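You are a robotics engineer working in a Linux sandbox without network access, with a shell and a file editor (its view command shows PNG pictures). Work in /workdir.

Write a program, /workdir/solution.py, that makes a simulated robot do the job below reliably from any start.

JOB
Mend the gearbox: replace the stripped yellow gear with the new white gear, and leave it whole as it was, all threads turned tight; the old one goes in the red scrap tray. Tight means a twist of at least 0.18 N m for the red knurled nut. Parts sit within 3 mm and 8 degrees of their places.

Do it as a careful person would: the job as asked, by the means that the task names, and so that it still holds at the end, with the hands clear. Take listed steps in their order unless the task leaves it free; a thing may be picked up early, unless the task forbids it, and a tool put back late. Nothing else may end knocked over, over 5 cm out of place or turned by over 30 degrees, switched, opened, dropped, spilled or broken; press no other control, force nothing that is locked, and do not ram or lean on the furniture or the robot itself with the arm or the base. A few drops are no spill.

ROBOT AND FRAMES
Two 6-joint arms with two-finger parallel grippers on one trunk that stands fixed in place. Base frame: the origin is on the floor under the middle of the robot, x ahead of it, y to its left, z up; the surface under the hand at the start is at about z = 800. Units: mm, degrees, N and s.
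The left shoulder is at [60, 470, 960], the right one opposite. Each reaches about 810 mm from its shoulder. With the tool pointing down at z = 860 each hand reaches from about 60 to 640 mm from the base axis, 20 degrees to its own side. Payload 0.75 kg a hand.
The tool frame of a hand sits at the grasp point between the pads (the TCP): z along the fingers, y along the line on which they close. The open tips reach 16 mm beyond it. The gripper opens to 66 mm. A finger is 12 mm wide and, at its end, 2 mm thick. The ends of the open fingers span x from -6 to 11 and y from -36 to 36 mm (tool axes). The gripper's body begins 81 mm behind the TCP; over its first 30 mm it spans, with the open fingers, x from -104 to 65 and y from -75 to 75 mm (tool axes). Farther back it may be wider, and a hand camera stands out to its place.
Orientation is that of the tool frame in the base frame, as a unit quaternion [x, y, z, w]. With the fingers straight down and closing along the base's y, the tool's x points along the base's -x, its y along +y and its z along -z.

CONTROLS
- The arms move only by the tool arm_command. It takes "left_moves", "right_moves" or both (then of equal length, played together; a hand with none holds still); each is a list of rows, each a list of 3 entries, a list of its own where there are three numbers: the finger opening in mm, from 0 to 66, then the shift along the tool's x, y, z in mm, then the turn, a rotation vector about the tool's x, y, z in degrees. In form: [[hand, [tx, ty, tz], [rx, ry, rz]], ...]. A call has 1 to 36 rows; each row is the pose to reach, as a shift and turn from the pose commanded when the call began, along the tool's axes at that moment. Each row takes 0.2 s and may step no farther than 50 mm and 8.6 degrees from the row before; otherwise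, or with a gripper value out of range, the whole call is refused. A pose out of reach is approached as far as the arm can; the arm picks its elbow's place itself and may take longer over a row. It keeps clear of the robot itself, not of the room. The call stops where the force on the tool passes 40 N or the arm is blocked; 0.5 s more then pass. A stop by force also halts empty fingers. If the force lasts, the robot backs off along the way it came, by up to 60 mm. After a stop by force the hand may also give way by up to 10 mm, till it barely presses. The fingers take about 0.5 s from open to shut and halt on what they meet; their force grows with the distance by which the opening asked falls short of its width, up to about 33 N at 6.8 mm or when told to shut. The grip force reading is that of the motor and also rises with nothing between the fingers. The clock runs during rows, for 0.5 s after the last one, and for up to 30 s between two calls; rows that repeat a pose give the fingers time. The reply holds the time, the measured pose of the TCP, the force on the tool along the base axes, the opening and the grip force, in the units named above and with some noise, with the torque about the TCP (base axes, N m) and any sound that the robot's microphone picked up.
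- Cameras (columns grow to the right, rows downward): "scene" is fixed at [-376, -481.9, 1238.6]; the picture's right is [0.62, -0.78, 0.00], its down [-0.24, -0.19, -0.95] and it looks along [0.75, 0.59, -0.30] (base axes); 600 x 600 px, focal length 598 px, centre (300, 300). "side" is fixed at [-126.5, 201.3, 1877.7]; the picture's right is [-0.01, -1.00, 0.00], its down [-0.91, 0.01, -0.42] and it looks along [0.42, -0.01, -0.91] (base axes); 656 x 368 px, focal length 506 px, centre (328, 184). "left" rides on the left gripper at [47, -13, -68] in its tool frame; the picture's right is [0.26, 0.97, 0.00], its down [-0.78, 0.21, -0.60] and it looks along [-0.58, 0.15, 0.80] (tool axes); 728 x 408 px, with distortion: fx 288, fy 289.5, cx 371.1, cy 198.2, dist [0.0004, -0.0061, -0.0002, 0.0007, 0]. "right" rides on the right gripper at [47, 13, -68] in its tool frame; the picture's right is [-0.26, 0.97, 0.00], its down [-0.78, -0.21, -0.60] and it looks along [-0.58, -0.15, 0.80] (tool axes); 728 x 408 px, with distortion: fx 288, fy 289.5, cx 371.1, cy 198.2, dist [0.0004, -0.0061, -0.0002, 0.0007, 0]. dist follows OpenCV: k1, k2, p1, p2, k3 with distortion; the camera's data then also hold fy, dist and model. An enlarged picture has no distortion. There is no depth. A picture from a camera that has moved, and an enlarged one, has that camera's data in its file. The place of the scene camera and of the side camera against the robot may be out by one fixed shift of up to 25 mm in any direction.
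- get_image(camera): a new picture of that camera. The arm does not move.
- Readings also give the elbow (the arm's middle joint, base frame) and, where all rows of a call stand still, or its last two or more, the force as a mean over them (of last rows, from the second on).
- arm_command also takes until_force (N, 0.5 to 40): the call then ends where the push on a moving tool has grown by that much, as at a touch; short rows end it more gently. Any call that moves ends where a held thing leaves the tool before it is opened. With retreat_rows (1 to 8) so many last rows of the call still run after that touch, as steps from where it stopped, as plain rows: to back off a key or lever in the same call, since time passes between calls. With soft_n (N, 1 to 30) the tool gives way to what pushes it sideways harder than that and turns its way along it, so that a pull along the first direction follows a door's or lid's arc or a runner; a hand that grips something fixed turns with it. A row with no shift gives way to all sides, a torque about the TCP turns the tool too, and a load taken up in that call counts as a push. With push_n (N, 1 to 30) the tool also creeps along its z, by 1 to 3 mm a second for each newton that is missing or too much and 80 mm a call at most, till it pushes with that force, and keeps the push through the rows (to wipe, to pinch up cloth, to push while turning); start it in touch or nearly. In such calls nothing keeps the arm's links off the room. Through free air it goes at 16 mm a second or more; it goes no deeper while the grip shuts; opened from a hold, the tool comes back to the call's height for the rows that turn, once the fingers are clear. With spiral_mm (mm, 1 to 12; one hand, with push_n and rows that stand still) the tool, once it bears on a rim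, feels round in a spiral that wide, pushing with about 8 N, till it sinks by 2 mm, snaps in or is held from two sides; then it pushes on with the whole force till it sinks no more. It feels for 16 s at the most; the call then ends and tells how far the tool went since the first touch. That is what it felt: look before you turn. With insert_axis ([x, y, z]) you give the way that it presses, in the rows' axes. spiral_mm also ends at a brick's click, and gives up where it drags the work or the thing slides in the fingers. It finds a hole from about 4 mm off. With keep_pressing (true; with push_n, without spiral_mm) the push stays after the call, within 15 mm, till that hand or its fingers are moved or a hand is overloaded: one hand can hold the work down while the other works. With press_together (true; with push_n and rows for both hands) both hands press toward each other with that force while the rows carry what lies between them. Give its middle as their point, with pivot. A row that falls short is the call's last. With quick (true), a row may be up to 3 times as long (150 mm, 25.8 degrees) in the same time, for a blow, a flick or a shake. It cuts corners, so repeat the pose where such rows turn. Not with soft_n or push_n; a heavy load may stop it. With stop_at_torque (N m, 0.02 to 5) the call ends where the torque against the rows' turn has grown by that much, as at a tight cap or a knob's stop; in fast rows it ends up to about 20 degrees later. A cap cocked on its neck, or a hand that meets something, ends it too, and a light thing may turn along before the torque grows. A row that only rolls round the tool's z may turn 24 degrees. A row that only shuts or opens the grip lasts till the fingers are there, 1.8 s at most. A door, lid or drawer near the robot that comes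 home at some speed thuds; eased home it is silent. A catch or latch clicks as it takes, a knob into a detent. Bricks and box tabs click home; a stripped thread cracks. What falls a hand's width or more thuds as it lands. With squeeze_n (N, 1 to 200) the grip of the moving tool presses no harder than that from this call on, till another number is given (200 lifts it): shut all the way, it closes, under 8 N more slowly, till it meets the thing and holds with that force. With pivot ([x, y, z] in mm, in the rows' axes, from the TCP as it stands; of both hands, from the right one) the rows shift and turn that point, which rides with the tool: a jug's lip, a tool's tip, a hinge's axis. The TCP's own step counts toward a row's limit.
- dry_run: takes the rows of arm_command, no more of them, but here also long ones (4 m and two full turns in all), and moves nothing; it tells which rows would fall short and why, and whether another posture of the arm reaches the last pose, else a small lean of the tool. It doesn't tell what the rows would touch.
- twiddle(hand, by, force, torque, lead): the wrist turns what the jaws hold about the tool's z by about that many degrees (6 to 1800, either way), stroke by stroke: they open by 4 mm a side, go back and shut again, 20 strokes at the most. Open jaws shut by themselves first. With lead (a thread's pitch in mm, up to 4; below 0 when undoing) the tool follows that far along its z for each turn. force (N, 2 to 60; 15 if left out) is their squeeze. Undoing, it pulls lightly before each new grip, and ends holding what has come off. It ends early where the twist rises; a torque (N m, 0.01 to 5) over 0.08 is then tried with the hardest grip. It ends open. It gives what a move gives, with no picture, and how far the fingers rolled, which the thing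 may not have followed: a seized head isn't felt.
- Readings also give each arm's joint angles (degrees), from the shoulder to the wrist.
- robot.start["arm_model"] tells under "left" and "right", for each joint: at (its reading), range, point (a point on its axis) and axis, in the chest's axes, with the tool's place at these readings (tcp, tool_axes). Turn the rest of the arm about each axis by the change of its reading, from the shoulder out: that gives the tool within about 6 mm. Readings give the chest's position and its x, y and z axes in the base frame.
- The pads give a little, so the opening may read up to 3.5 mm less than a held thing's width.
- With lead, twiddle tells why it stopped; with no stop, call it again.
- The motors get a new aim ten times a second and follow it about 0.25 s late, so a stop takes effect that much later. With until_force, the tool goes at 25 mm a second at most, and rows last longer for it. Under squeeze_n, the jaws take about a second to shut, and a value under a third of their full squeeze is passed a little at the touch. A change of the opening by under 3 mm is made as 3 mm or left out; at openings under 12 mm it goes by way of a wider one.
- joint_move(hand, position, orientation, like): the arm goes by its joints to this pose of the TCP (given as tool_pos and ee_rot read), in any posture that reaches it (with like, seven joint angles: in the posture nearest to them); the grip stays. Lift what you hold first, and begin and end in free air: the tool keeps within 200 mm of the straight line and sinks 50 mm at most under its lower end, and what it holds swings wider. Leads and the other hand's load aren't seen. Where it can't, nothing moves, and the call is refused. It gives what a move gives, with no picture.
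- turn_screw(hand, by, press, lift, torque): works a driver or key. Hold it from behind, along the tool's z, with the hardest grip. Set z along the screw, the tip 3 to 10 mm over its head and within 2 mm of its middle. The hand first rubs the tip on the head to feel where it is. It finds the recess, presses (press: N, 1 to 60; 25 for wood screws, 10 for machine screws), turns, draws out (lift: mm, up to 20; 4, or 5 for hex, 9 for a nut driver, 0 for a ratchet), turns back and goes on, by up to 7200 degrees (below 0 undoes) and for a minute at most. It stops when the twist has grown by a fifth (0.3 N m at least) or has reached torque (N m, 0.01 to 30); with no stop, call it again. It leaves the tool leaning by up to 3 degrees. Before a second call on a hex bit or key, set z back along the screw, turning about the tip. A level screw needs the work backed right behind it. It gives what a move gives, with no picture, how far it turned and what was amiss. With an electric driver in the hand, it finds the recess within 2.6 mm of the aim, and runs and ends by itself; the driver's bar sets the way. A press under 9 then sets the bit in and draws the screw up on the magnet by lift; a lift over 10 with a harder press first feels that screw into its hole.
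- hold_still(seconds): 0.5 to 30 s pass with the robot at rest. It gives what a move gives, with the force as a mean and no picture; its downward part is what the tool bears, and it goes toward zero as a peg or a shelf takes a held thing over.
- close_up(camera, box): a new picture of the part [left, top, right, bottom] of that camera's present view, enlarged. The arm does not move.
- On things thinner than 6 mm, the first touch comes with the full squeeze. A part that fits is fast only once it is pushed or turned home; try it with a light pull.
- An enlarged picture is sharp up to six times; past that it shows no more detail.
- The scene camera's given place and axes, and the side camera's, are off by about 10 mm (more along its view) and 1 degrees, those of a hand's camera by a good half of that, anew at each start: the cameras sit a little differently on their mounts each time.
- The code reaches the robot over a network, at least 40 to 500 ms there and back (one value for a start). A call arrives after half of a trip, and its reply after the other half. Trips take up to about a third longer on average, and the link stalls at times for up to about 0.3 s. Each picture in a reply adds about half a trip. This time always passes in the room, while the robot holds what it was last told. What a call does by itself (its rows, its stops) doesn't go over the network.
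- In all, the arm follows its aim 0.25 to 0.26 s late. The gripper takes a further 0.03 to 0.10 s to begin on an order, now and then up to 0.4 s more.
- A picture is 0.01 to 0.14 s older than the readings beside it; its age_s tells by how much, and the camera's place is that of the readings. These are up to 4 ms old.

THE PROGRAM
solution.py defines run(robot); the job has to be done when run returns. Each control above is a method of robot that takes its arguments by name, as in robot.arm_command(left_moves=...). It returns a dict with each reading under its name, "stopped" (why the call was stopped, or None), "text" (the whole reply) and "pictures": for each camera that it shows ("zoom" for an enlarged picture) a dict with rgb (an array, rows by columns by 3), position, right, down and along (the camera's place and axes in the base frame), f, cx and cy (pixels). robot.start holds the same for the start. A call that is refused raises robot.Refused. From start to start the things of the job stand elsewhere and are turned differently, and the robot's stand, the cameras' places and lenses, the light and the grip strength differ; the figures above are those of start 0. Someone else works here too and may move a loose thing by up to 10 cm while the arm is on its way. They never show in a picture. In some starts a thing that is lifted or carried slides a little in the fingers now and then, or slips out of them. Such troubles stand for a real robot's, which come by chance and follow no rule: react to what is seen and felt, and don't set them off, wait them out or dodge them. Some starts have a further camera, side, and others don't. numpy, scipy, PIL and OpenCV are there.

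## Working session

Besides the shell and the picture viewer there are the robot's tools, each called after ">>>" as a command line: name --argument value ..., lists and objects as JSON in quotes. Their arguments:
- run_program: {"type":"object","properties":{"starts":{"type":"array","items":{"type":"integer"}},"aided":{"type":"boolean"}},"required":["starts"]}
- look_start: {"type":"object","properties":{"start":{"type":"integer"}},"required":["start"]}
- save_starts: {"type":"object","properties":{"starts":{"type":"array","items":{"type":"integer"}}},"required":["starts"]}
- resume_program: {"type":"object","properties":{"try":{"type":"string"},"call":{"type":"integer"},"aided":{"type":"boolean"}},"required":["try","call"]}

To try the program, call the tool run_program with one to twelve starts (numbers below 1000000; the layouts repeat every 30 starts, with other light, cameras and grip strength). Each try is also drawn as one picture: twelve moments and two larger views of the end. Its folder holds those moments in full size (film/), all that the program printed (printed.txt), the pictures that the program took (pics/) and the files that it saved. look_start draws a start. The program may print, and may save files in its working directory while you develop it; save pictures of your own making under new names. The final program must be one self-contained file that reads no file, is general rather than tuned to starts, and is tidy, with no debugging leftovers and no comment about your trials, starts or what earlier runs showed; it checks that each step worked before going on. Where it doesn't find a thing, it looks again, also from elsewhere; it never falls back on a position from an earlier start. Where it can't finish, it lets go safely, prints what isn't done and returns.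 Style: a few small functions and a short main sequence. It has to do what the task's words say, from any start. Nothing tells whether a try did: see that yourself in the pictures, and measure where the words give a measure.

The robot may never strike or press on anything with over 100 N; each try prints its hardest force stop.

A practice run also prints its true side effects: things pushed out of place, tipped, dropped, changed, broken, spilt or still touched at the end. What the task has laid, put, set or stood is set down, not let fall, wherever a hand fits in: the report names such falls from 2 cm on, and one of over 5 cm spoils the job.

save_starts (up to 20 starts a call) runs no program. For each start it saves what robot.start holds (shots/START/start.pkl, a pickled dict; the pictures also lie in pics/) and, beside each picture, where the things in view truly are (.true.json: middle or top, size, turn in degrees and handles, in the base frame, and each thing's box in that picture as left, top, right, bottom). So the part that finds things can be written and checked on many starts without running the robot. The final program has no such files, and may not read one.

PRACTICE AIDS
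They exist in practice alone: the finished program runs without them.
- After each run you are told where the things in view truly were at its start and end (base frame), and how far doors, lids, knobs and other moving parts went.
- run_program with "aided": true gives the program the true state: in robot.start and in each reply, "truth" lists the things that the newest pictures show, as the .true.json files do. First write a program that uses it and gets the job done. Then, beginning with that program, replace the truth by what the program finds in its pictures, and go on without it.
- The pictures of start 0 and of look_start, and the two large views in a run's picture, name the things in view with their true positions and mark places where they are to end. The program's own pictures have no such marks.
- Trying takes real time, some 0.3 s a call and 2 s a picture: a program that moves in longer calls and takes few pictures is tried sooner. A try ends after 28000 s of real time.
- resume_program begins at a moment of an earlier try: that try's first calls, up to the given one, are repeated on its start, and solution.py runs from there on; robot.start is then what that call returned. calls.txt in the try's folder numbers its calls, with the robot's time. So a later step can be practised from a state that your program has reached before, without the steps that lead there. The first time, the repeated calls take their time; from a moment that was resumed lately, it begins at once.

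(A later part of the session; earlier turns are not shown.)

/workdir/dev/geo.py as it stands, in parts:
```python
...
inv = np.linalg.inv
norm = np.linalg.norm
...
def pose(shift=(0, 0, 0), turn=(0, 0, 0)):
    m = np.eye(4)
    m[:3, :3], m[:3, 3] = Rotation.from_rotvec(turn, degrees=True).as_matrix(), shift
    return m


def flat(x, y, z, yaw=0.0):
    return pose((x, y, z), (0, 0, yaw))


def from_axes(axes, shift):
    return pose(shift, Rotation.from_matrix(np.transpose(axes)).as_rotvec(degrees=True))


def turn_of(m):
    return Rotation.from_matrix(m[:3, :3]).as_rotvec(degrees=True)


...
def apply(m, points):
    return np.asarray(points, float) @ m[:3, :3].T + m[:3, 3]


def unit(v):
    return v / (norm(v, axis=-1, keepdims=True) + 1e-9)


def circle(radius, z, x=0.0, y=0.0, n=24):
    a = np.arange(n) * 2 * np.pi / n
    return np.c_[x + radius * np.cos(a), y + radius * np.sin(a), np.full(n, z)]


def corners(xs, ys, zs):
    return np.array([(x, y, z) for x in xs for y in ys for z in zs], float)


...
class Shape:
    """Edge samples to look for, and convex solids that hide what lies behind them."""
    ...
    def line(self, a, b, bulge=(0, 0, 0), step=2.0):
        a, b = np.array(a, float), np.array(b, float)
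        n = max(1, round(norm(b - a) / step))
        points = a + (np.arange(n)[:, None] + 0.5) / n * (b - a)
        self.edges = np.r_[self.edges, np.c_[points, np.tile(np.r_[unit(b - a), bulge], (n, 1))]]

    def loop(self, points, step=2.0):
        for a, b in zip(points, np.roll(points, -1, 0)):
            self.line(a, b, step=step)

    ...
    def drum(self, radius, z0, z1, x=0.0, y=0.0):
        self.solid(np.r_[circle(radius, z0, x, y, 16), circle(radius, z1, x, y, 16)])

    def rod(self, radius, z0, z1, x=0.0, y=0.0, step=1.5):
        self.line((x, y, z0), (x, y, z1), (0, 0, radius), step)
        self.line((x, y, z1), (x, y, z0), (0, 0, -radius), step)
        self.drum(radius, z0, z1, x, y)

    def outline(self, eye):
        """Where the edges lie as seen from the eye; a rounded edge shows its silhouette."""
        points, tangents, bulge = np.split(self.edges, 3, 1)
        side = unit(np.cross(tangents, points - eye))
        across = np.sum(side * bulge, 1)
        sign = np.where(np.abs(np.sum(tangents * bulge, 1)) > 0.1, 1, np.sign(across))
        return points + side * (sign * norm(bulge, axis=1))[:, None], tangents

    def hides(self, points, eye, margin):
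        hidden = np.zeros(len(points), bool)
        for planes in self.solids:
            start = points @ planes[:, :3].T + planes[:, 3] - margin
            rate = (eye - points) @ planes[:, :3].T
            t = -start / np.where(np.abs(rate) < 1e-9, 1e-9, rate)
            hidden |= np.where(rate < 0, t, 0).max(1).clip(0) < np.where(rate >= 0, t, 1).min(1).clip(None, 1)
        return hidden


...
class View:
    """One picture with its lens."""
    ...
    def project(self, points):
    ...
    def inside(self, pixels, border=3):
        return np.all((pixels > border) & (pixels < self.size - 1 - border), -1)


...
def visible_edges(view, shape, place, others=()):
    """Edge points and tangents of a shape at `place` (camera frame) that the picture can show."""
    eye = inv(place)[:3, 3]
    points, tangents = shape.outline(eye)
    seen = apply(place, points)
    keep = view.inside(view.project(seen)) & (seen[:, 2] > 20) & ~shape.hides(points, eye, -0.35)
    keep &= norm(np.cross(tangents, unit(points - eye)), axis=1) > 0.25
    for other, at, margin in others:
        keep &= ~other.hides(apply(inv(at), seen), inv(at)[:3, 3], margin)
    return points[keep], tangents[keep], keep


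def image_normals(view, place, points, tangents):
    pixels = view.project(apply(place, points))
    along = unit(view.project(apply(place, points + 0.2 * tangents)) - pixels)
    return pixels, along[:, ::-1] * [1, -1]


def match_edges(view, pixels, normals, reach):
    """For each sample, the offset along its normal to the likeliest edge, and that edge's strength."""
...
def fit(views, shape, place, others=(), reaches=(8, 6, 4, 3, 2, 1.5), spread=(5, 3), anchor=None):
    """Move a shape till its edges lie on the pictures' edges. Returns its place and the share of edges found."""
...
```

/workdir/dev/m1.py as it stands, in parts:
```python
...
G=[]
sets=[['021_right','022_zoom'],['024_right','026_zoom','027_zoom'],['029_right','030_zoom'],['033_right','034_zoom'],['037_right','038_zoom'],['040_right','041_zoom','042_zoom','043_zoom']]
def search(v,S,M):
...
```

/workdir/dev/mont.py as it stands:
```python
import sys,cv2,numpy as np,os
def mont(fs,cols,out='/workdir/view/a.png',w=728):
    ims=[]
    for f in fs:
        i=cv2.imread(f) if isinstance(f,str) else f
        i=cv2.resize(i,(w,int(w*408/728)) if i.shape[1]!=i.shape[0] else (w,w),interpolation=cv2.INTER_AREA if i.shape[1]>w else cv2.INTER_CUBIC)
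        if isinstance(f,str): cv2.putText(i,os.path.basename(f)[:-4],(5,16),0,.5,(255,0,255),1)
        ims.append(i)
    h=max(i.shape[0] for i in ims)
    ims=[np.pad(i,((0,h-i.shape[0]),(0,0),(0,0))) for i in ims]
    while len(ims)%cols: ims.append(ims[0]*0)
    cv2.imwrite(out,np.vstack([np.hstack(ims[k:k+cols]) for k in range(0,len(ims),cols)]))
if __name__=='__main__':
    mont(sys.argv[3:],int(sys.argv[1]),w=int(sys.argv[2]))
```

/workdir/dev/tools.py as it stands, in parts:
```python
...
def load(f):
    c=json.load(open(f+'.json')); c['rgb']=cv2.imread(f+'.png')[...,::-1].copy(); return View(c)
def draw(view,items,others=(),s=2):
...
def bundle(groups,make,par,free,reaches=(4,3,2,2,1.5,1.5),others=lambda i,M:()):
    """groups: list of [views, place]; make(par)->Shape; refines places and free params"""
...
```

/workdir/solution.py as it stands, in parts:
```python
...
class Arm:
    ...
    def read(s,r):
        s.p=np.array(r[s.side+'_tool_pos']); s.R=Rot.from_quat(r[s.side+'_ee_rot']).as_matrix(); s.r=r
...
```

View /workdir/view/a.png

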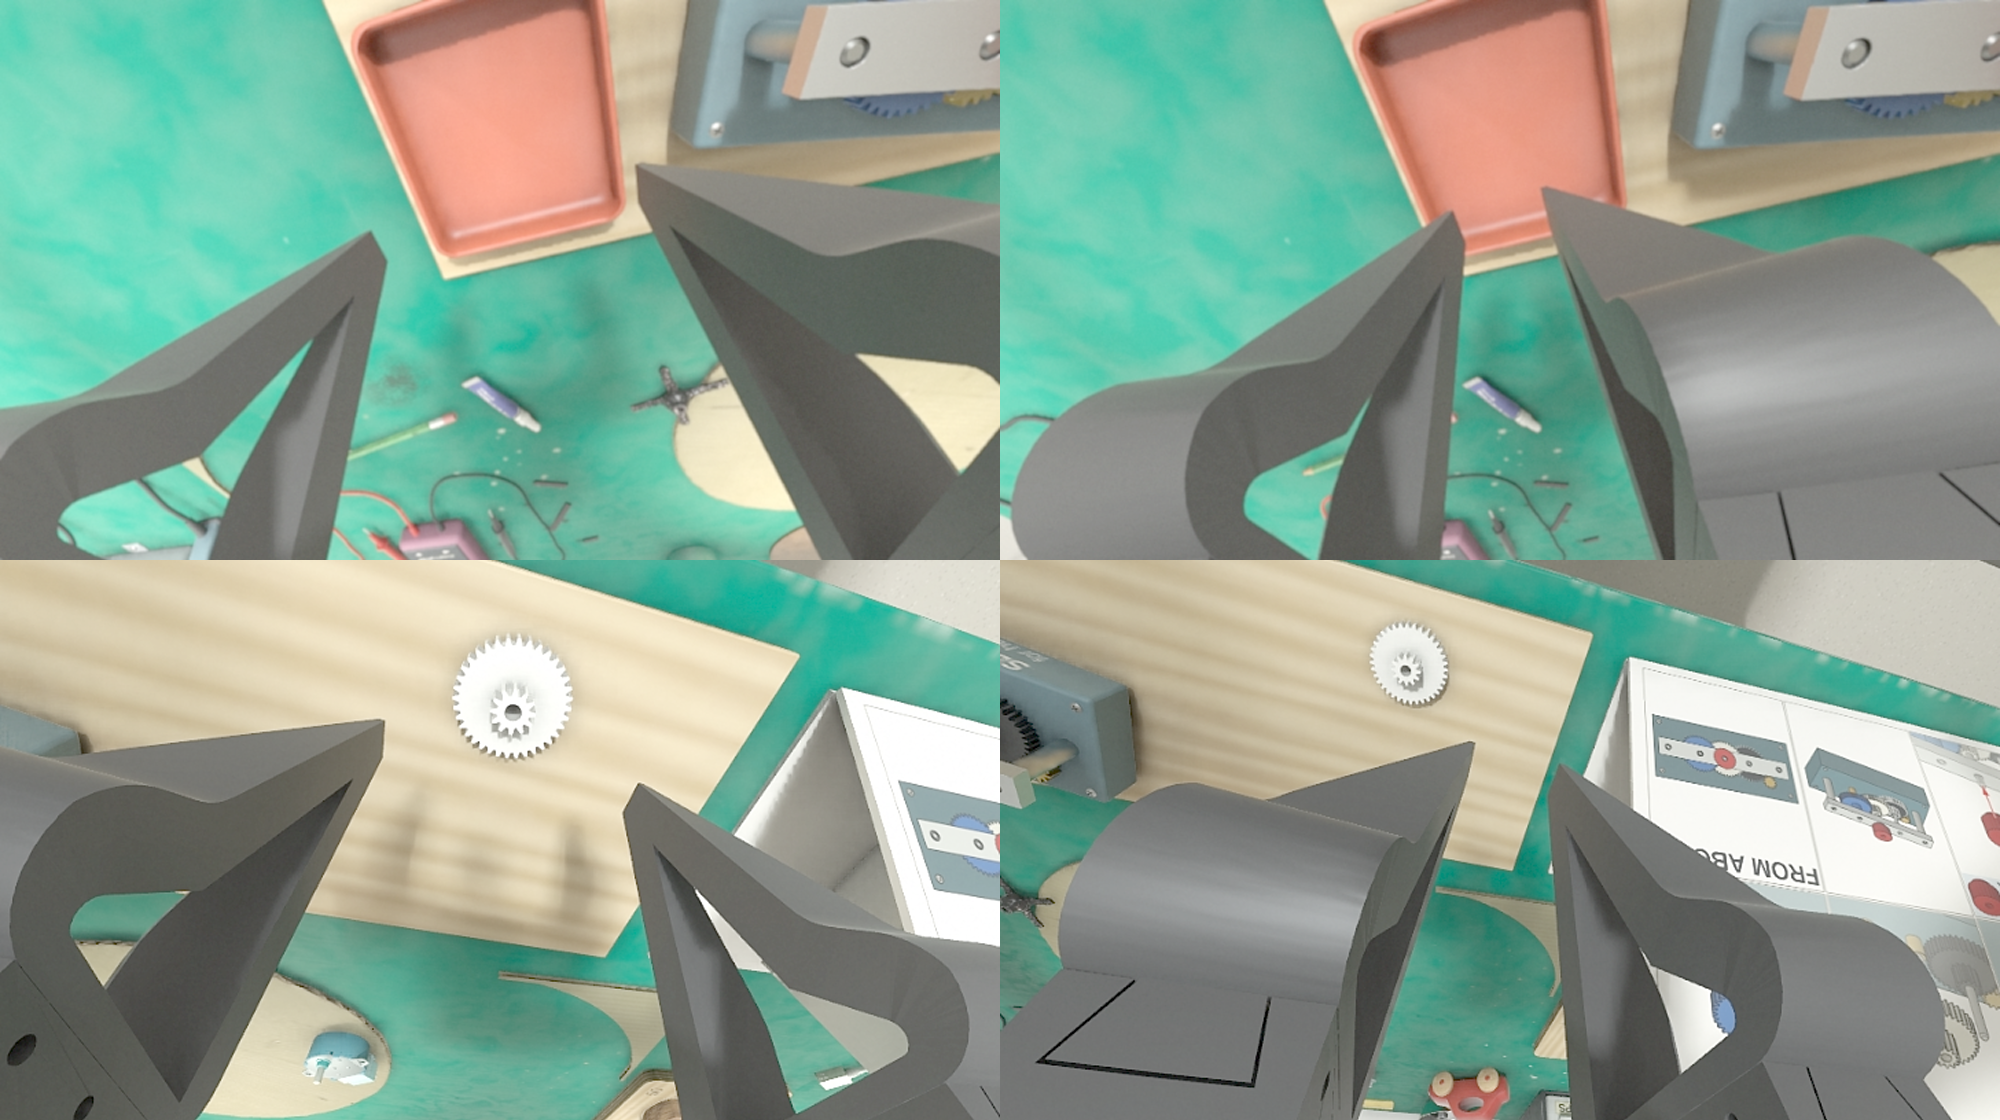

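View /workdir/view/b.png

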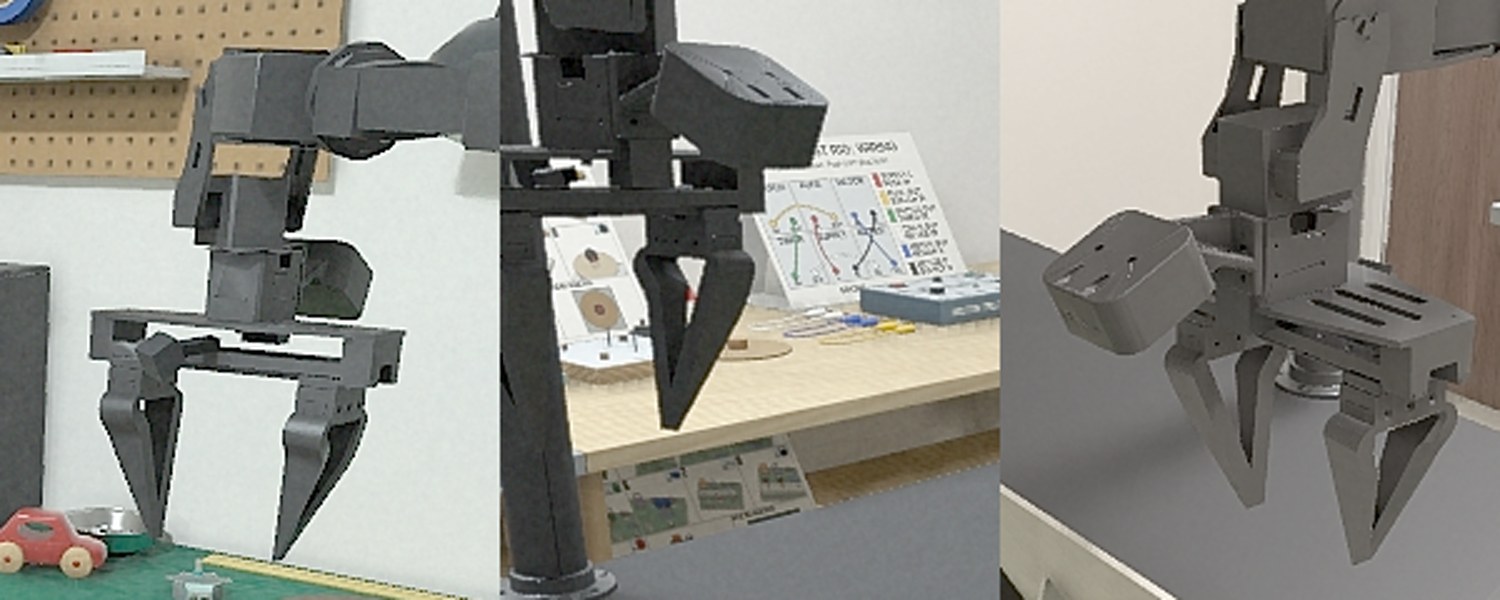

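```bash
cd /workdir; python3 - <<'EOF'
import re
s=open('dev/geo.py').read()
old=s[s.index("    def outline(self, eye):"):s.index("    def hides(")]
new='''    def outline(self, eye):
        """Where the edges lie as seen from the eye, and which show: a rounded edge does only as a silhouette."""
        points, tangents, bulge = np.split(self.edges, 3, 1)
        side = np.cross(tangents, unit(points - eye))
        radius = norm(bulge, axis=1)
        facing = np.sum((unit(side) + tangents) * unit(bulge), 1)
        shows = (norm(side, axis=1) > 0.25) & ((radius == 0) | (np.abs(facing) > 0.72))
        return points + unit(side) * (np.sign(facing) * radius)[:, None], tangents, shows

'''
s=s.replace(old,new)
s=s.replace("self.line((x, y, z1), (x, y, z0), (0, 0, -radius), step)","self.line((x, y, z0), (x, y, z1), (0, 0, -radius), step)")
s=s.replace("points, tangents = shape.outline(eye)","points, tangents, keep = shape.outline(eye)")
s=s.replace("keep = view.inside(view.project(seen))","keep &= view.inside(view.project(seen))")
s=s.replace("    keep &= norm(np.cross(tangents, unit(points - eye)), axis=1) > 0.25\n","")
open('dev/geo.py','w').write(s)
EOF
cat > dev/m2.py <<'EOF'
from tools import *
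P='runs/005_start0/pics/'
def nominal(s,side):
    d=pickle.load(open(f'shots/{s}/start.pkl','rb'))
    tool=pose(d[side+'_tool_pos'],Rotation.from_quat(d[side+'_ee_rot']).as_rotvec(degrees=True))
    v=View(d['pictures'][side]); return v,inv(v.place)@tool
if __name__=='__main__':
  for s in (0,1,2,3,7):
    for side in ('left','right'):
        v,M=nominal(s,side); print(s,side,inv(M)[:3,3],inv(M)[:3,2],v.focal,v.centre,v.size,v.dist)
  v,M0=nominal(0,'right')
  pts={'A':[(66,-1,371,232),(66,1,637,165),(22,-1,451,212),(22,1,542,187)],'B':[(66,-1,387,261),(66,1,640,205),(22,-1,465,241),(22,1,548,225)],'W':[(66,-1,353,298),(66,1,672,230),(22,-1,443,278)],'C':[(66,1,815,252),(22,-1,330,355),(22,1,610,298),(66,-1,180,385)]}
  lines={'L':[(66,-1,333,560),(66,1,821,560),(22,-1,443,560),(22,1,661,560)],'S':[(66,-1,105,385),(66,1,1000,205),(22,-1,225,370),(22,1,765,256)]}
  def pr(M,X,o,k): return (v.project(apply(M,[X[0],k*(o/2+X[1]),X[2]]))+.5)*1.3736
  def res(x):
    M=M0@pose(x[:3],x[3:6]); X=dict(zip('ABWCLS',x[6:].reshape(6,3)));r=list(x[:3]/3)+list(x[3:6]/.3)
    r+=[(X['B'][0]+6)*3,(X['B'][2]-16)*3,(X['A'][2]-16)*3,X['L'][2]+30,X['S'][2]+30]
    for n,l in pts.items():
        for o,k,a,b in l: r+=list((pr(M,X[n],o,k)-[a,b])/2)
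    for n,l in lines.items():
        for o,k,a,b in l:
            p=pr(M,X['B'] if n=='L' else X['A']+[0,2,0],o,k);q=pr(M,X[n],o,k);t=unit(q-p); r.append((t[0]*(b-p[1])-t[1]*(a-p[0]))/2)
    return r
  r=least_squares(res,np.r_[np.zeros(6),6,0,16,-6,0,16,0,0,0,20,0,-40,-10,0,-30,20,15,-30])
  print(r.x[:6]);print(dict(zip('ABWCLS',r.x[6:].reshape(6,3).round(1).tolist())));print(r.fun.round(1))
EOF
python3 dev/m2.py
```

```text
0 left [ 47.63 -12.21 -66.83] [-0.57  0.15  0.8 ] [288.  289.5] [370.6 197.7] [728 408] [ 0.   -0.01 -0.    0.    0.  ]
0 right [ 47.58  12.92 -69.22] [-0.57 -0.15  0.8 ] [288.  289.5] [370.6 197.7] [728 408] [ 0.   -0.01 -0.    0.    0.  ]
1 left [ 48.05 -12.55 -67.01] [-0.58  0.15  0.8 ] [288.  289.5] [370.6 197.7] [728 408] [ 0.   -0.01 -0.    0.    0.  ]
1 right [ 47.59  12.49 -69.19] [-0.58 -0.15  0.8 ] [288.  289.5] [370.6 197.7] [728 408] [ 0.   -0.01 -0.    0.    0.  ]
2 left [ 47.37 -12.33 -67.01] [-0.58  0.15  0.8 ] [288.  289.5] [370.6 197.7] [728 408] [ 0.   -0.01 -0.    0.    0.  ]
2 right [ 47.21  12.86 -69.2 ] [-0.58 -0.15  0.8 ] [288.  289.5] [370.6 197.7] [728 408] [ 0.   -0.01 -0.    0.    0.  ]
3 left [ 47.31 -13.02 -67.06] [-0.58  0.15  0.8 ] [288.  289.5] [370.6 197.7] [728 408] [ 0.   -0.01 -0.    0.    0.  ]
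3 right [ 47.49  12.27 -69.03] [-0.58 -0.15  0.8 ] [288.  289.5] [370.6 197.7] [728 408] [ 0.   -0.01 -0.    0.    0.  ]
7 left [ 47.49 -12.28 -66.96] [-0.58  0.15  0.8 ] [288.  289.5] [370.6 197.7] [728 408] [ 0.   -0.01 -0.    0.    0.  ]
7 right [ 47.71  12.74 -69.26] [-0.58 -0.15  0.8 ] [288.  289.5] [370.6 197.7] [728 408] [ 0.   -0.01 -0.    0.    0.  ]
[ 2.75 -1.36  2.7   0.33  0.   -0.31]
{'A': [3.8, 0.7, 16.0], 'B': [-6.0, 0.3, 16.0], 'W': [-2.9, 2.6, -2.2], 'C': [14.3, 6.4, -38.0], 'L': [-23.8, 5.1, -30.0], 'S': [13.1, 21.0, -30.0]}
[ 0.9 -0.5  0.9  1.1  0.  -1.   0.1 -0.1  0.1 -0.   0.  -0.7 -0.  -0.8 -0.  -0.3 -0.2  0.1  0.7  0.2  0.6 -1.4 -1.1 -0.2  1.5  0.6 -0.6  0.2  0.7 -0.3 -1.1  0.1  0.6  2.2  0.9 -0.4 -0.5 -1.5 -0.4
  1.5 -0.6 -0.1  0.4  0.6 -0.1  0.5 -1.4 -2.4  0.1]
```

```bash
cd /workdir; cat > dev/m3.py <<'EOF'
from tools import *
from m2 import nominal
P='runs/005_start0/pics/'
def fingers(p,o):
    s=Shape()
    for k in (1,-1):
        f=lambda x,y,z:(x,k*(o/2+y),z)
        def line(a,b,n): s.line(f(*a),f(*b),step=norm(np.subtract(a,b))/n)
        line((p['ax'],p['ty'],16),(p['bx'],p['ty'],16),12)
        line((p['bx'],p['ty'],16),(p['lx'],p['ly'],-30),30)
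        line((p['sx0'],p['sy0'],15),(p['sx'],p['sy'],-15),20)
        line((p['ax'],p['ty'],16),(p['cx'],p['cy'],-30),20)
    return s
par=dict(ax=3.8,bx=-6,ty=.4,lx=-23.8,ly=5.1,sx0=4,sy0=3,sx=10.1,sy=15,cx=12.7,cy=5.5)
x0=np.array([2.75,-1.36,2.7,.33,0,-.31])
S=fingers(par,66)
out=[]
for s in range(30):
    for side in ('left','right'):
        v,M=nominal(s,side); best=(None,0)
        for d in corners((-4,0,4),(-4,0,4),(0,)):
            M1,sh=fit([v],S,pose(d)@M@pose((2.75,0,2.7)),reaches=(10,6,3,1.5),spread=(5,.6))
            if sh>best[1]: best=(M1,sh)
        E=inv(M)@best[0]; out.append((s,side,v,M,best[0]))
        if s<8: print(s,side,round(best[1],2),E[:3,3],turn_of(E),inv(M)[:3,3],inv(best[0])[:3,3])
A=np.array([np.r_[(inv(o[3])@o[4])[:3,3],turn_of(inv(o[3])@o[4]),inv(o[4])[:3,3]] for o in out])
for k in (0,1): print(A[k::2].mean(0),A[k::2].std(0))
pickle.dump(out,open('dev/m3.pkl','wb'))
mont([draw(o[2],[(S,o[4])]) for o in out[2:8]],3,w=600)
EOF
time python3 dev/m3.py
```

```text
0 left 0.9 [ 1.86  1.52 10.21] [0.28 0.   0.07] [ 47.63 -12.21 -66.83] [ 45.76 -14.17 -76.98]
0 right 0.87 [ 2.92 -1.26  2.69] [ 0.19  0.05 -0.17] [ 47.58  12.92 -69.22] [ 44.68  14.06 -71.92]
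1 left 0.71 [ 7.6  -1.85 -1.82] [ 0.1  -0.5   0.16] [ 48.05 -12.55 -67.01] [ 39.86 -10.93 -65.52]
1 right 0.85 [-1.35  0.35 -3.42] [-0.11 -0.16 -0.04] [ 47.59  12.49 -69.19] [ 48.74  12.31 -65.88]
2 left 0.47 [3.39 5.1  3.15] [ 0.05  0.1  -0.13] [ 47.37 -12.33 -67.01] [ 44.15 -17.39 -70.06]
2 right 0.91 [-1.8   0.29  2.89] [-0.19 -0.19  0.31] [ 47.21  12.86 -69.2 ] [ 48.84  12.54 -72.2 ]
3 left 0.53 [7.5  3.07 4.47] [ 0.29 -0.12 -0.03] [ 47.31 -13.02 -67.06] [ 39.67 -16.42 -71.54]
3 right 0.88 [ 4.74  1.39 -7.06] [-0.14 -0.48  0.27] [ 47.49  12.27 -69.03] [ 42.29  10.83 -62.3 ]
4 left 0.84 [ 8.04 -0.51  0.68] [ 0.25  0.23 -0.01] [ 47.57 -12.83 -67.41] [ 39.8  -12.62 -67.87]
4 right 0.88 [-0.46 -3.38  5.07] [ 0.08 -0.37 -0.08] [ 47.82  12.56 -68.81] [ 47.78  15.91 -74.21]
5 left 0.48 [6.92 1.91 7.76] [ 0.02 -0.22 -0.01] [ 46.96 -12.71 -67.15] [ 39.75 -14.64 -75.05]
5 right 0.63 [7.64 0.7  6.95] [ 0.1  -0.11  0.33] [ 47.1   12.72 -69.09] [ 39.39  11.67 -76.14]
6 left 0.34 [7.1  3.4  6.36] [ 0.19 -0.28 -0.21] [ 48.11 -12.27 -67.07] [ 40.71 -15.76 -73.57]
6 right 0.91 [ 7.28 -5.51  6.28] [-0.   -0.26  0.01] [ 47.59  12.44 -69.15] [ 39.97  17.94 -75.61]
7 left 0.87 [ 6.28 -5.19 -1.08] [ 0.02  0.03 -0.26] [ 47.49 -12.28 -66.96] [ 41.28  -6.92 -65.85]
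7 right 0.49 [4.06 2.82 4.2 ] [-0.19 -0.21 -0.2 ] [ 47.71  12.74 -69.26] [ 43.36  10.32 -73.59]
[  3.56   0.43   2.02   0.08  -0.15  -0.07  43.82 -13.   -69.18] [3.31 3.18 4.2  0.24 0.19 0.28 3.25 3.14 4.16]
[  4.11  -0.68   2.42  -0.03  -0.23   0.09  43.11  13.24 -71.34] [2.95 3.48 4.7  0.2  0.18 0.38 2.84 3.56 4.89]
real	0m5.402s
user	0m4.663s
sys	0m0.833s
```

View /workdir/view/a.png

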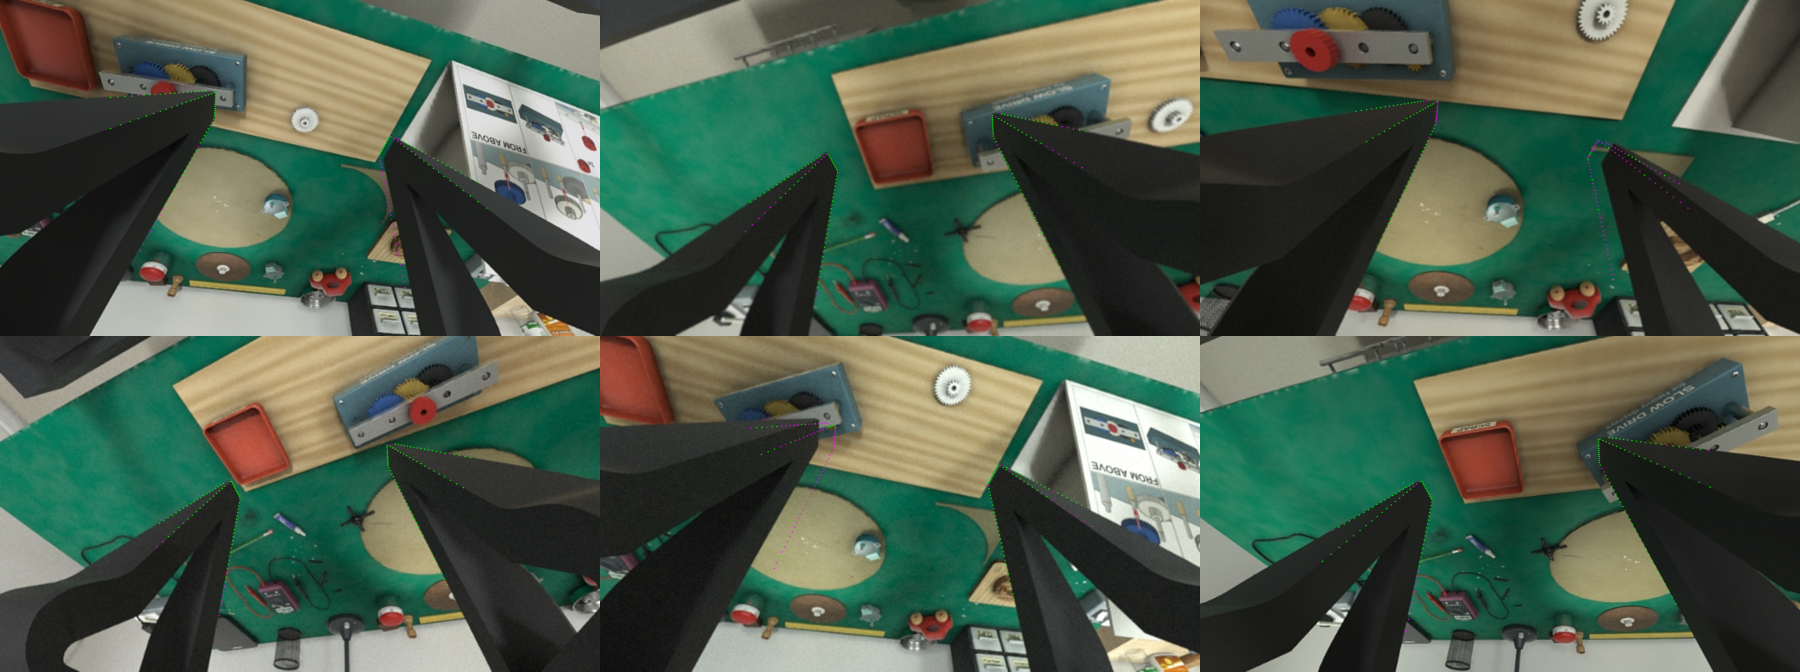

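```bash
cd /workdir; cat >> dev/geo.py <<'EOF'


def edge_maps(view, slack):
    """For eight directions: whether an edge across that direction lies within `slack` pixels."""
    blur = cv2.GaussianBlur(view.smooth, (0, 0), 0.8)
    gx, gy = (cv2.Sobel(blur, cv2.CV_32F, *d) / 8 for d in ((1, 0), (0, 1)))
    xx, yy, xy = ((a * b).sum(2) for a, b in ((gx, gx), (gy, gy), (gx, gy)))
    size = np.sqrt(xx + yy)
    angle = np.arctan2(2 * xy, xx - yy)
    size = size ** 2 / (size ** 2 + 0.25 ** 2)
    disc = cv2.getStructuringElement(cv2.MORPH_ELLIPSE, (2 * slack + 1,) * 2)
    maps = [cv2.dilate(size * np.cos(angle - np.float32(k * np.pi / 4)).clip(0) ** 4, disc) for k in range(8)]
    return np.pad([cv2.blur(m, (slack + 1, slack + 1)) for m in maps], ((0, 0), (1, 1), (1, 1)), constant_values=0.3)


def search(view, shape, places, shifts, others=(), slack=3, keep=4):
    """The few best of all `places` moved by all `shifts` (camera frame), by the edges under their outline."""
    maps, found = edge_maps(view, slack), []
    for place in places:
        points, tangents, _ = visible_edges(view, shape, place, others)
        if len(points) < 10:
            continue
        some = np.linspace(0, len(points) - 1, min(len(points), 200)).astype(int)
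        _, normals = image_normals(view, place, points[some], tangents[some])
        way = np.round(np.arctan2(normals[:, 1], normals[:, 0]) * 8 / np.pi).astype(int) % 8
        pixels = view.project(apply(place, points[some]) + shifts[:, None])
        u, v = np.moveaxis((pixels + 1.5).clip(0, view.size + 1).astype(int), -1, 0)
        weight = 1 / np.sqrt(np.bincount(way)[way] + 5)
        score = maps[way, v, u] @ weight / weight.sum()
        for _ in range(keep):
            best = np.argmax(score)
            found.append((score[best], pose(shifts[best]) @ place))
            score[norm(pixels - pixels[best], axis=2).mean(1) < 2 * slack] = -1
    return [place for _, place in sorted(found, key=lambda f: -f[0])[:keep]]


def grid(*spans):
    """All points of a lattice; each span is (half width, step)."""
    return corners(*[np.arange(-(half // step), half // step + 1) * step for half, step in spans])
EOF
cat > dev/m3.py <<'EOF'
from tools import *
from m2 import nominal
P='runs/005_start0/pics/'
def fingers(p,o=66):
    s=Shape()
    for k in (1,-1):
        f=lambda x,y,z:(x,k*(o/2+y),z)
        def line(a,b,n): s.line(f(*a),f(*b),step=norm(np.subtract(a,b))/n)
        line((p['ax'],p['ty'],p['az']),(p['bx'],p['ty'],p['bz']),12)
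        line((p['bx'],p['ty'],p['bz']),(p['lx'],p['ly'],-30),30)
        line((p['sx0'],p['sy0'],15),(p['sx'],p['sy'],-15),20)
    return s
par=dict(ax=3.8,bx=-6,az=16,bz=16,ty=.4,lx=-23.8,ly=5.1,sx0=4,sy0=3,sx=10.1,sy=15)
S=fingers(par,66)
out=[]
for s in range(30):
    for side in ('left','right'):
        v,M=nominal(s,side)
        c=search(v,S,[M@pose((2.75,0,2.7))],grid((14,1.4),(14,1.4),(16,2)))
        best=max((fit([v],S,m,spread=(5,.6)) for m in c),key=lambda f:f[1])
        out.append((s,side,v,M,best[0],best[1]))
print(np.array([o[5] for o in out]))
def stats(Ms):
    A=np.array([np.r_[(inv(o[3])@m)[:3,3],turn_of(inv(o[3])@m),inv(m)[:3,3]] for o,m in zip(out,Ms)])
    for k in (0,1): print(A[k::2].mean(0),A[k::2].std(0),abs(A[k::2,:3]).max(0))
stats([o[4] for o in out])
# joint fit: geometry + poses with zero-mean prior, plus other openings of start 0
G=[[[(o[2],66)],o[4],o[3]] for o in out]
G[0][0]+=[(load(P+n),o) for n,o in (('002_left',66),('014_left',45.1),('016_left',22.1),('007_zoom',66),('010_zoom',66))]
G[1][0]+=[(load(P+n),o) for n,o in (('047_right',66),('051_right',45.1),('053_right',22.1),('030_zoom',66),('034_zoom',66))]
free=list(par)
for reach in (5,4,3,2,2,1.5,1.5,1.5):
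    N=len(G)*6+len(free); A=np.zeros((N,N)); b=np.zeros(N); inl=[]
    for i,(vs,M,M0) in enumerate(G):
        eye=inv(M)[:3,3]
        for v,o in vs:
            S=fingers(par,o); p,t,keep=visible_edges(v,S,M)
            px,n=image_normals(v,M,p,t); g,st=match_edges(v,px,n,reach)
            J=np.zeros((len(p),N))
            for j,d in enumerate(np.eye(6)*.01): J[:,i*6+j]=np.sum((v.project(apply(M@pose(d[:3],d[3:]),p))-px)*n,1)/.01
            for j,k in enumerate(free): J[:,len(G)*6+j]=np.sum((v.project(apply(M,fingers({**par,k:par[k]+.01},o).edges[keep,:3]))-px)*n,1)/.01
            w=st/(st+.15)/(1+(g/(reach/3))**2)**2*(3 if o!=66 else 1); A+=J.T*w@J; b+=J.T*w@g; inl+=list(abs(g)<.5)
        back=inv(M)@M0; pr=1/np.array([4,4,4,.4,.4,.4])**2
        A[i*6:i*6+6,i*6:i*6+6]+=np.diag(pr); b[i*6:i*6+6]+=pr*np.r_[back[:3,3],turn_of(back)]
    x=np.linalg.solve(A+np.eye(N)*.01,b)
    for i,g in enumerate(G): g[1]=g[1]@pose(x[i*6:i*6+3],x[i*6+3:i*6+6])
    for j,k in enumerate(free): par[k]+=x[len(G)*6+j]
print({k:round(float(v),2) for k,v in par.items()},np.mean(inl),np.sqrt(np.diag(inv(A+np.eye(N)*.01)))[-len(free):])
stats([g[1] for g in G])
pickle.dump((par,[g[1] for g in G]),open('dev/m3.pkl','wb'))
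mont([draw(v,[(fingers(par,o),G[i][1])]) for i,k in((0,2),(0,3),(1,3),(1,4)) for v,o in [G[i][0][k]]],2,w=700)
EOF
time python3 dev/m3.py
```

```text
[0.98 0.96 0.9  0.97 0.99 0.99 0.88 0.91 0.99 0.94 0.92 0.92 0.91 0.98 0.97 0.94 0.99 0.96 0.89 0.96 0.93 0.95 0.98 0.83 0.95 0.97 0.97 1.   0.98 0.98 0.95 0.92 0.97 0.9  0.94 0.98 0.96 0.94 1.
 0.99 0.93 0.99 0.98 0.99 0.94 0.98 0.94 0.98 0.88 0.95 0.99 0.95 0.94 0.92 0.98 0.96 0.95 0.98 0.98 0.98]
[  3.58   0.36   1.36   0.1   -0.52   0.01  43.34 -13.04 -68.81] [5.43 3.76 5.54 0.28 0.19 0.2  5.29 3.81 5.54] [10.92  7.98 11.9 ]
[  5.07  -0.54   0.15   0.    -0.55   0.02  41.76  13.1  -69.31] [5.28 3.55 6.73 0.25 0.21 0.3  4.92 3.59 6.39] [16.12  9.03 15.07]
{'ax': 3.72, 'bx': -1.26, 'az': 15.59, 'bz': 15.54, 'ty': -0.1, 'lx': -17.42, 'ly': 4.32, 'sx0': 8.7, 'sy0': 2.13, 'sx': 14.84, 'sy': 14.96} 0.9487420644251117 [10.    0.48  0.5   0.49  0.03  0.52  0.07  0.49  0.27  0.49  0.27]
[ -0.74   0.16   0.62   0.1    0.04   0.01  48.33 -12.84 -67.63] [5.35 3.68 5.44 0.28 0.21 0.2  5.28 3.65 5.42] [11.69  7.84 10.97]
[  0.75  -0.36  -0.62  -0.02  -0.04   0.01  46.7   12.94 -68.16] [5.22 3.48 6.64 0.28 0.21 0.3  4.91 3.47 6.29] [14.3   8.72 14.04]
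real	0m17.902s
user	0m25.320s
sys	0m1.596s
```

View /workdir/view/a.png

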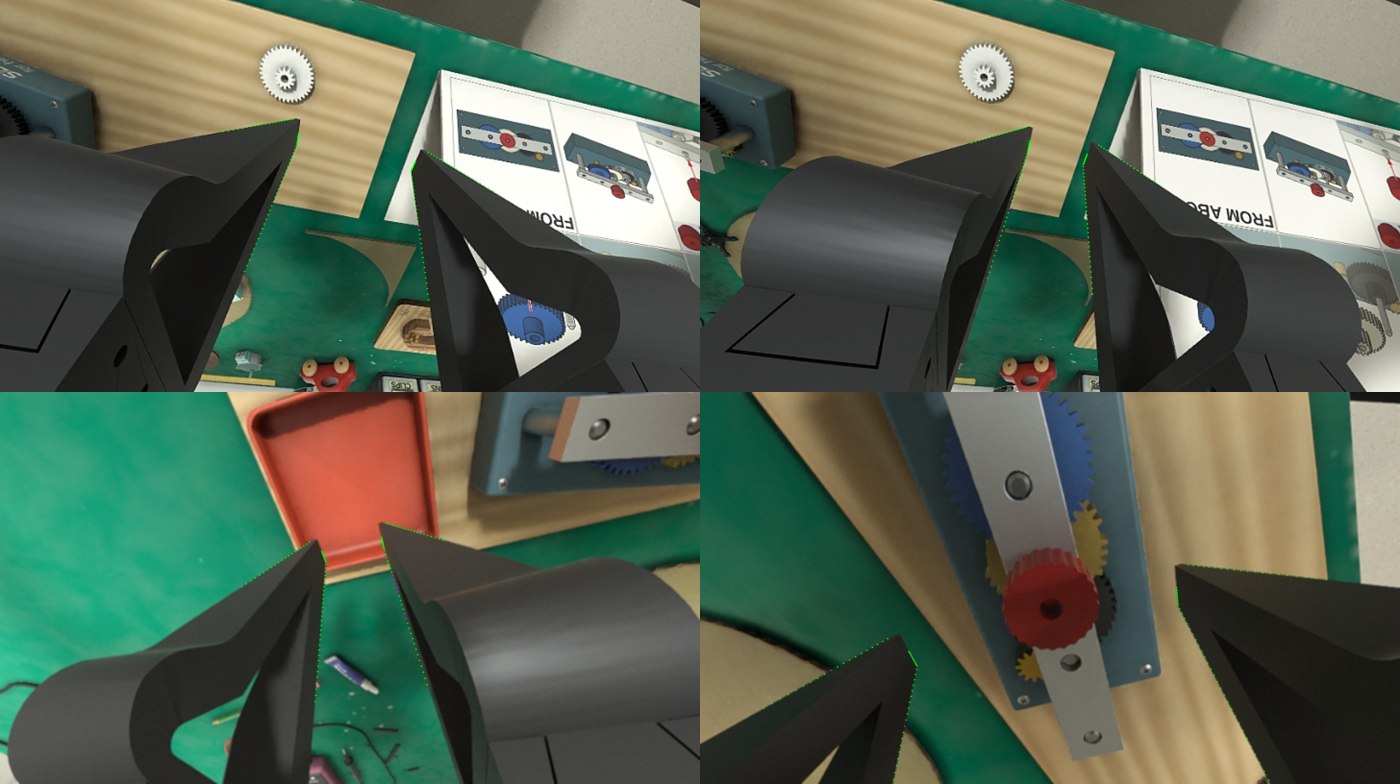

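```bash
cd /workdir
cat > dev/m4.py <<'EOF'
from tools import *
P='runs/005_start0/pics/'
def cogs(n,root,tip,wr,wt,z,ph=0):
    a=np.radians(np.arange(n)[:,None]*360/n+ph); r=np.array([root,tip,tip,root]); a=a+np.array([-wr/root,-wt/tip,wt/tip,wr/root])/2
    return np.stack([r*np.cos(a),r*np.sin(a),a*0+z],-1).reshape(-1,3)
def make(p,n=36):
    s=Shape()
    for P_ in (cogs(n,p['r0'],p['r1'],p['w0'],p['w1'],p['h']),cogs(12,p['q0'],p['q1'],p['v0'],p['v1'],18,p['ph'])):
        for i,(a,b) in enumerate(zip(P_,np.roll(P_,-1,0))): s.line(a,b,step=norm(b-a)/(2 if i%2==0 else 1))
    s.loop(circle(p['b'],18))
    s.drum(p['q0']+1,p['h'],18)
    return s
par=dict(r0=20,r1=22.5,w0=2.5,w1=1,h=8,q0=5.7,q1=8.2,v0=2.5,v1=1,ph=0,b=3.3)
W=flat(316,196,809,83)
if __name__=='__main__':
  G=[]
  for f in [P+'003_zoom',P+'007_zoom',P+'010_zoom','runs/003_start0/pics/006_zoom']:
    v=load(f); res=[]
    for n in (34,36,38,40):
        S=make(par,n); M=inv(v.place)@W
        c=search(v,S,[M@flat(0,0,0,a) for a in np.arange(0,30,2.)],grid((14,.5),(14,.5),(14,3)),slack=5,keep=6)
        res.append(max((fit([v],S,m,reaches=(10,8,6,4,3,2),spread=(10,5)) for m in c),key=lambda f:f[1]))
    print([round(r[1],2) for r in res],(v.place@res[1][0])[:3,3],turn_of(v.place@res[1][0])); G.append([[v],res[1][0]])
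  par=bundle(G,make,par,[k for k in par if k!='r1'],reaches=(8,6,5,4,3,2,2,2))
  mont([draw(g[0][0],[(make(par),g[1])]) for g in G],2,w=800)
EOF
time python3 dev/m4.py
```

```text
[np.float64(0.38), np.float64(0.81), np.float64(0.38), np.float64(0.38)] [314.1  195.06 808.2 ] [ 0.    0.55 99.02]
[np.float64(0.42), np.float64(0.89), np.float64(0.43), np.float64(0.44)] [315.36 195.04 806.61] [ 0.08  0.5  99.09]
[np.float64(0.43), np.float64(0.7), np.float64(0.48), np.float64(0.44)] [316.51 196.95 806.52] [  0.14   0.97 109.02]
[np.float64(0.46), np.float64(0.9), np.float64(0.44), np.float64(0.42)] [311.53 190.53 814.85] [ 0.49  0.52 98.78]
r0=20.13(0.01) w0=2.50(0.02) w1=1.08(0.02) h=8.46(0.02) q0=5.86(0.01) q1=8.23(0.01) v0=2.19(0.03) v1=1.17(0.02) ph=-0.18(0.05) b=3.19(0.01) inl 0.94
real	5m39.696s
user	4m30.885s
sys	1m33.764s
```

View /workdir/view/a.png

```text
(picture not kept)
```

```bash
cd /workdir
cat > dev/arm.py <<'EOF'


# ---------------------------------------------------------------- arms

JOINTS = [0, 1, 3, 4, 5, 6]
PLAY = np.array([0.3, 0.75, 0.6, 0.12, 0.27, 0.27])     # how far a joint's aim must lead it before it moves


def gap_between(a, b):
    """Shift and turn (base axes) that take pose a to pose b."""
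    return np.r_[b[:3, 3] - a[:3, 3], turn_of(b @ inv(a))]


class Chain:
    """An arm's kinematics."""

    def __init__(self, model, chest):
        self.home = np.array(model['at'])[JOINTS]
        self.axes = unit(np.array(model['axis'])[JOINTS])
        self.points = np.array(model['point'])[JOINTS] + chest
        self.tool = from_axes(model['tool_axes'], np.add(model['tcp'], chest))

    def forward(self, q):
        m, axes, points = np.eye(4), [], []
        for axis, point, angle in zip(self.axes, self.points, q - self.home):
            axes.append(m[:3, :3] @ axis)
            points.append(apply(m, point))
            turn = pose(turn=axis * angle)
            turn[:3, 3] = point - turn[:3, :3] @ point
            m = m @ turn
        m = m @ self.tool
        return m, np.c_[np.radians(np.cross(axes, m[:3, 3] - np.array(points))), axes].T

    def inverse(self, goal, q):
        q = np.array(q, float)
        for _ in range(30):
            m, slope = self.forward(q)
            step = np.linalg.solve(slope.T @ slope + 1e-3 * np.eye(6), slope.T @ gap_between(m, goal))
            q += step / max(1, np.abs(step).max() / 15)
            q[2] = max(q[2], 6)
            if np.abs(step).max() < 1e-3:
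                break
        return q


class Arm:
    def __init__(self, robot, side):
        self.robot, self.side, self.opening = robot, side, 66.0
        self.chain = Chain(robot.start['arm_model'][side], robot.start['chest position'])
        self.note(robot.start)
        self.aim, self.droop = self.q.copy(), np.zeros(6)

    def note(self, reply):
        self.reply = reply
        turn = Rotation.from_quat(reply[self.side + '_ee_rot']).as_rotvec(degrees=True)
        self.read = pose(reply[self.side + '_tool_pos'], turn)
        q = np.array(reply[self.side + '_joint angles'])[JOINTS]
        m, slope = self.chain.forward(q)
        w = 1 / np.array([0.1, 0.1, 0.1, 0.05, 0.05, 0.05]) ** 2
        self.q = q + np.linalg.solve(slope.T * w @ slope + np.eye(6) / 0.04 ** 2, slope.T * w @ gap_between(m, self.read))
        self.width = reply[self.side + '_grip_width']

    def send(self, aims, **options):
        start = inv(self.chain.forward(self.aim)[0])
        rows = [start @ self.chain.forward(q)[0] for q in aims]
        rows = [[self.opening, m[:3, 3].tolist(), turn_of(m).tolist()] for m in rows]
        self.note(self.robot.arm_command(**{self.side + '_moves': rows}, **options))
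        self.aim = aims[-1]

    def follow(self, path, hold=2):
        before = self.q
        way = np.diff([before] + path, axis=0)
        lead = PLAY * np.clip(way * len(path) / 0.06, -1, 1)
        aims = [before + lead[0]] + list(path + lead) + [path[-1] + lead[-1]] * hold + [path[-1]]
        self.send([q + self.droop for q in aims])
        moved = np.abs(self.q - before) > 0.05
        self.peak = aims[-2] + self.droop - self.q
        self.droop = self.droop + moved * (path[-1] - self.q) * 0.5
EOF
cat > dev/exp.py <<'EOF'
import pickle
def upright(x,y,z,yaw): return flat(x,y,z,yaw)@pose(turn=(0,180,0))
def go(a,goal,step=20):
    m=a.chain.forward(a.q)[0]; g=gap_between(m,goal); n=int(max(2,norm(g[:3])/step+1,norm(g[3:])/5+1)); q=a.q; path=[]
    for k in np.arange(1,n+1)/n:
        t=pose(turn=g[3:]*k)@m; t[:3,3]=m[:3,3]+g[:3]*k
        q=a.chain.inverse(t,q); path.append(q)
    b=a.q; a.follow(path)
    LOG.append(dict(before=b,goal=path[-1],q=a.q,peak=a.peak,err=gap_between(goal,a.read),g=g,F=a.reply[a.side+'_wrist_force']))
LOG=[];PICS=[]
def run(robot):
    np.set_printoptions(suppress=True,precision=2,linewidth=200)
    H=[t for t in robot.start['truth'] if t['name']=='gearbox housing'][0]
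    x,y,_=H['centre']; yaw=H['yaw']; side='left' if y>0 else 'right'
    a=Arm(robot,side); b=Arm(robot,'right' if y>0 else 'left')
    go(b,upright(280,-300 if y>0 else 260,1080,0))
    rng=np.random.default_rng(0)
    y0=yaw+180 if side=='right' else yaw
    def pic():
        p=robot.get_image(camera=side)['pictures'][side]; PICS.append(dict(p=p,q=a.q,read=a.read))
    m=upright(x,y,945,y0); go(a,m); go(a,m); pic()
    for k in range(40):
        s=[.5,1,2,5][k%4]
        m=pose(rng.normal(size=3)*s*.7)@upright(x,y,945,y0)@pose(turn=rng.normal(size=3)*s*.25)
        go(a,m)
        if k<16: pic()
        go(a,m)
    for dy,yw in ((0,0),(-30,0),(0,45),(0,90),(0,135),(0,180),(0,90)):
        sg=1 if side=='left' else -1
        for dz,dx in ((940,0),(985,-30)):
            go(a,upright(x+dx,y-dy*sg,dz,y0+sg*yw)); pic()
    for t in ((6,0,0),(-6,0,0),(0,6,0),(0,-6,0)):
        go(a,upright(x-15,y,950,yaw+90)@pose(turn=t)); pic()
    pickle.dump((LOG,PICS,H,side,robot.start['arm_model'][side],robot.start['pictures'][side],a.chain.forward(a.chain.home)[0]),open('log.pkl','wb'))
EOF
cat dev/geo.py dev/arm.py dev/exp.py > solution.py
```

```text
(no output)
```

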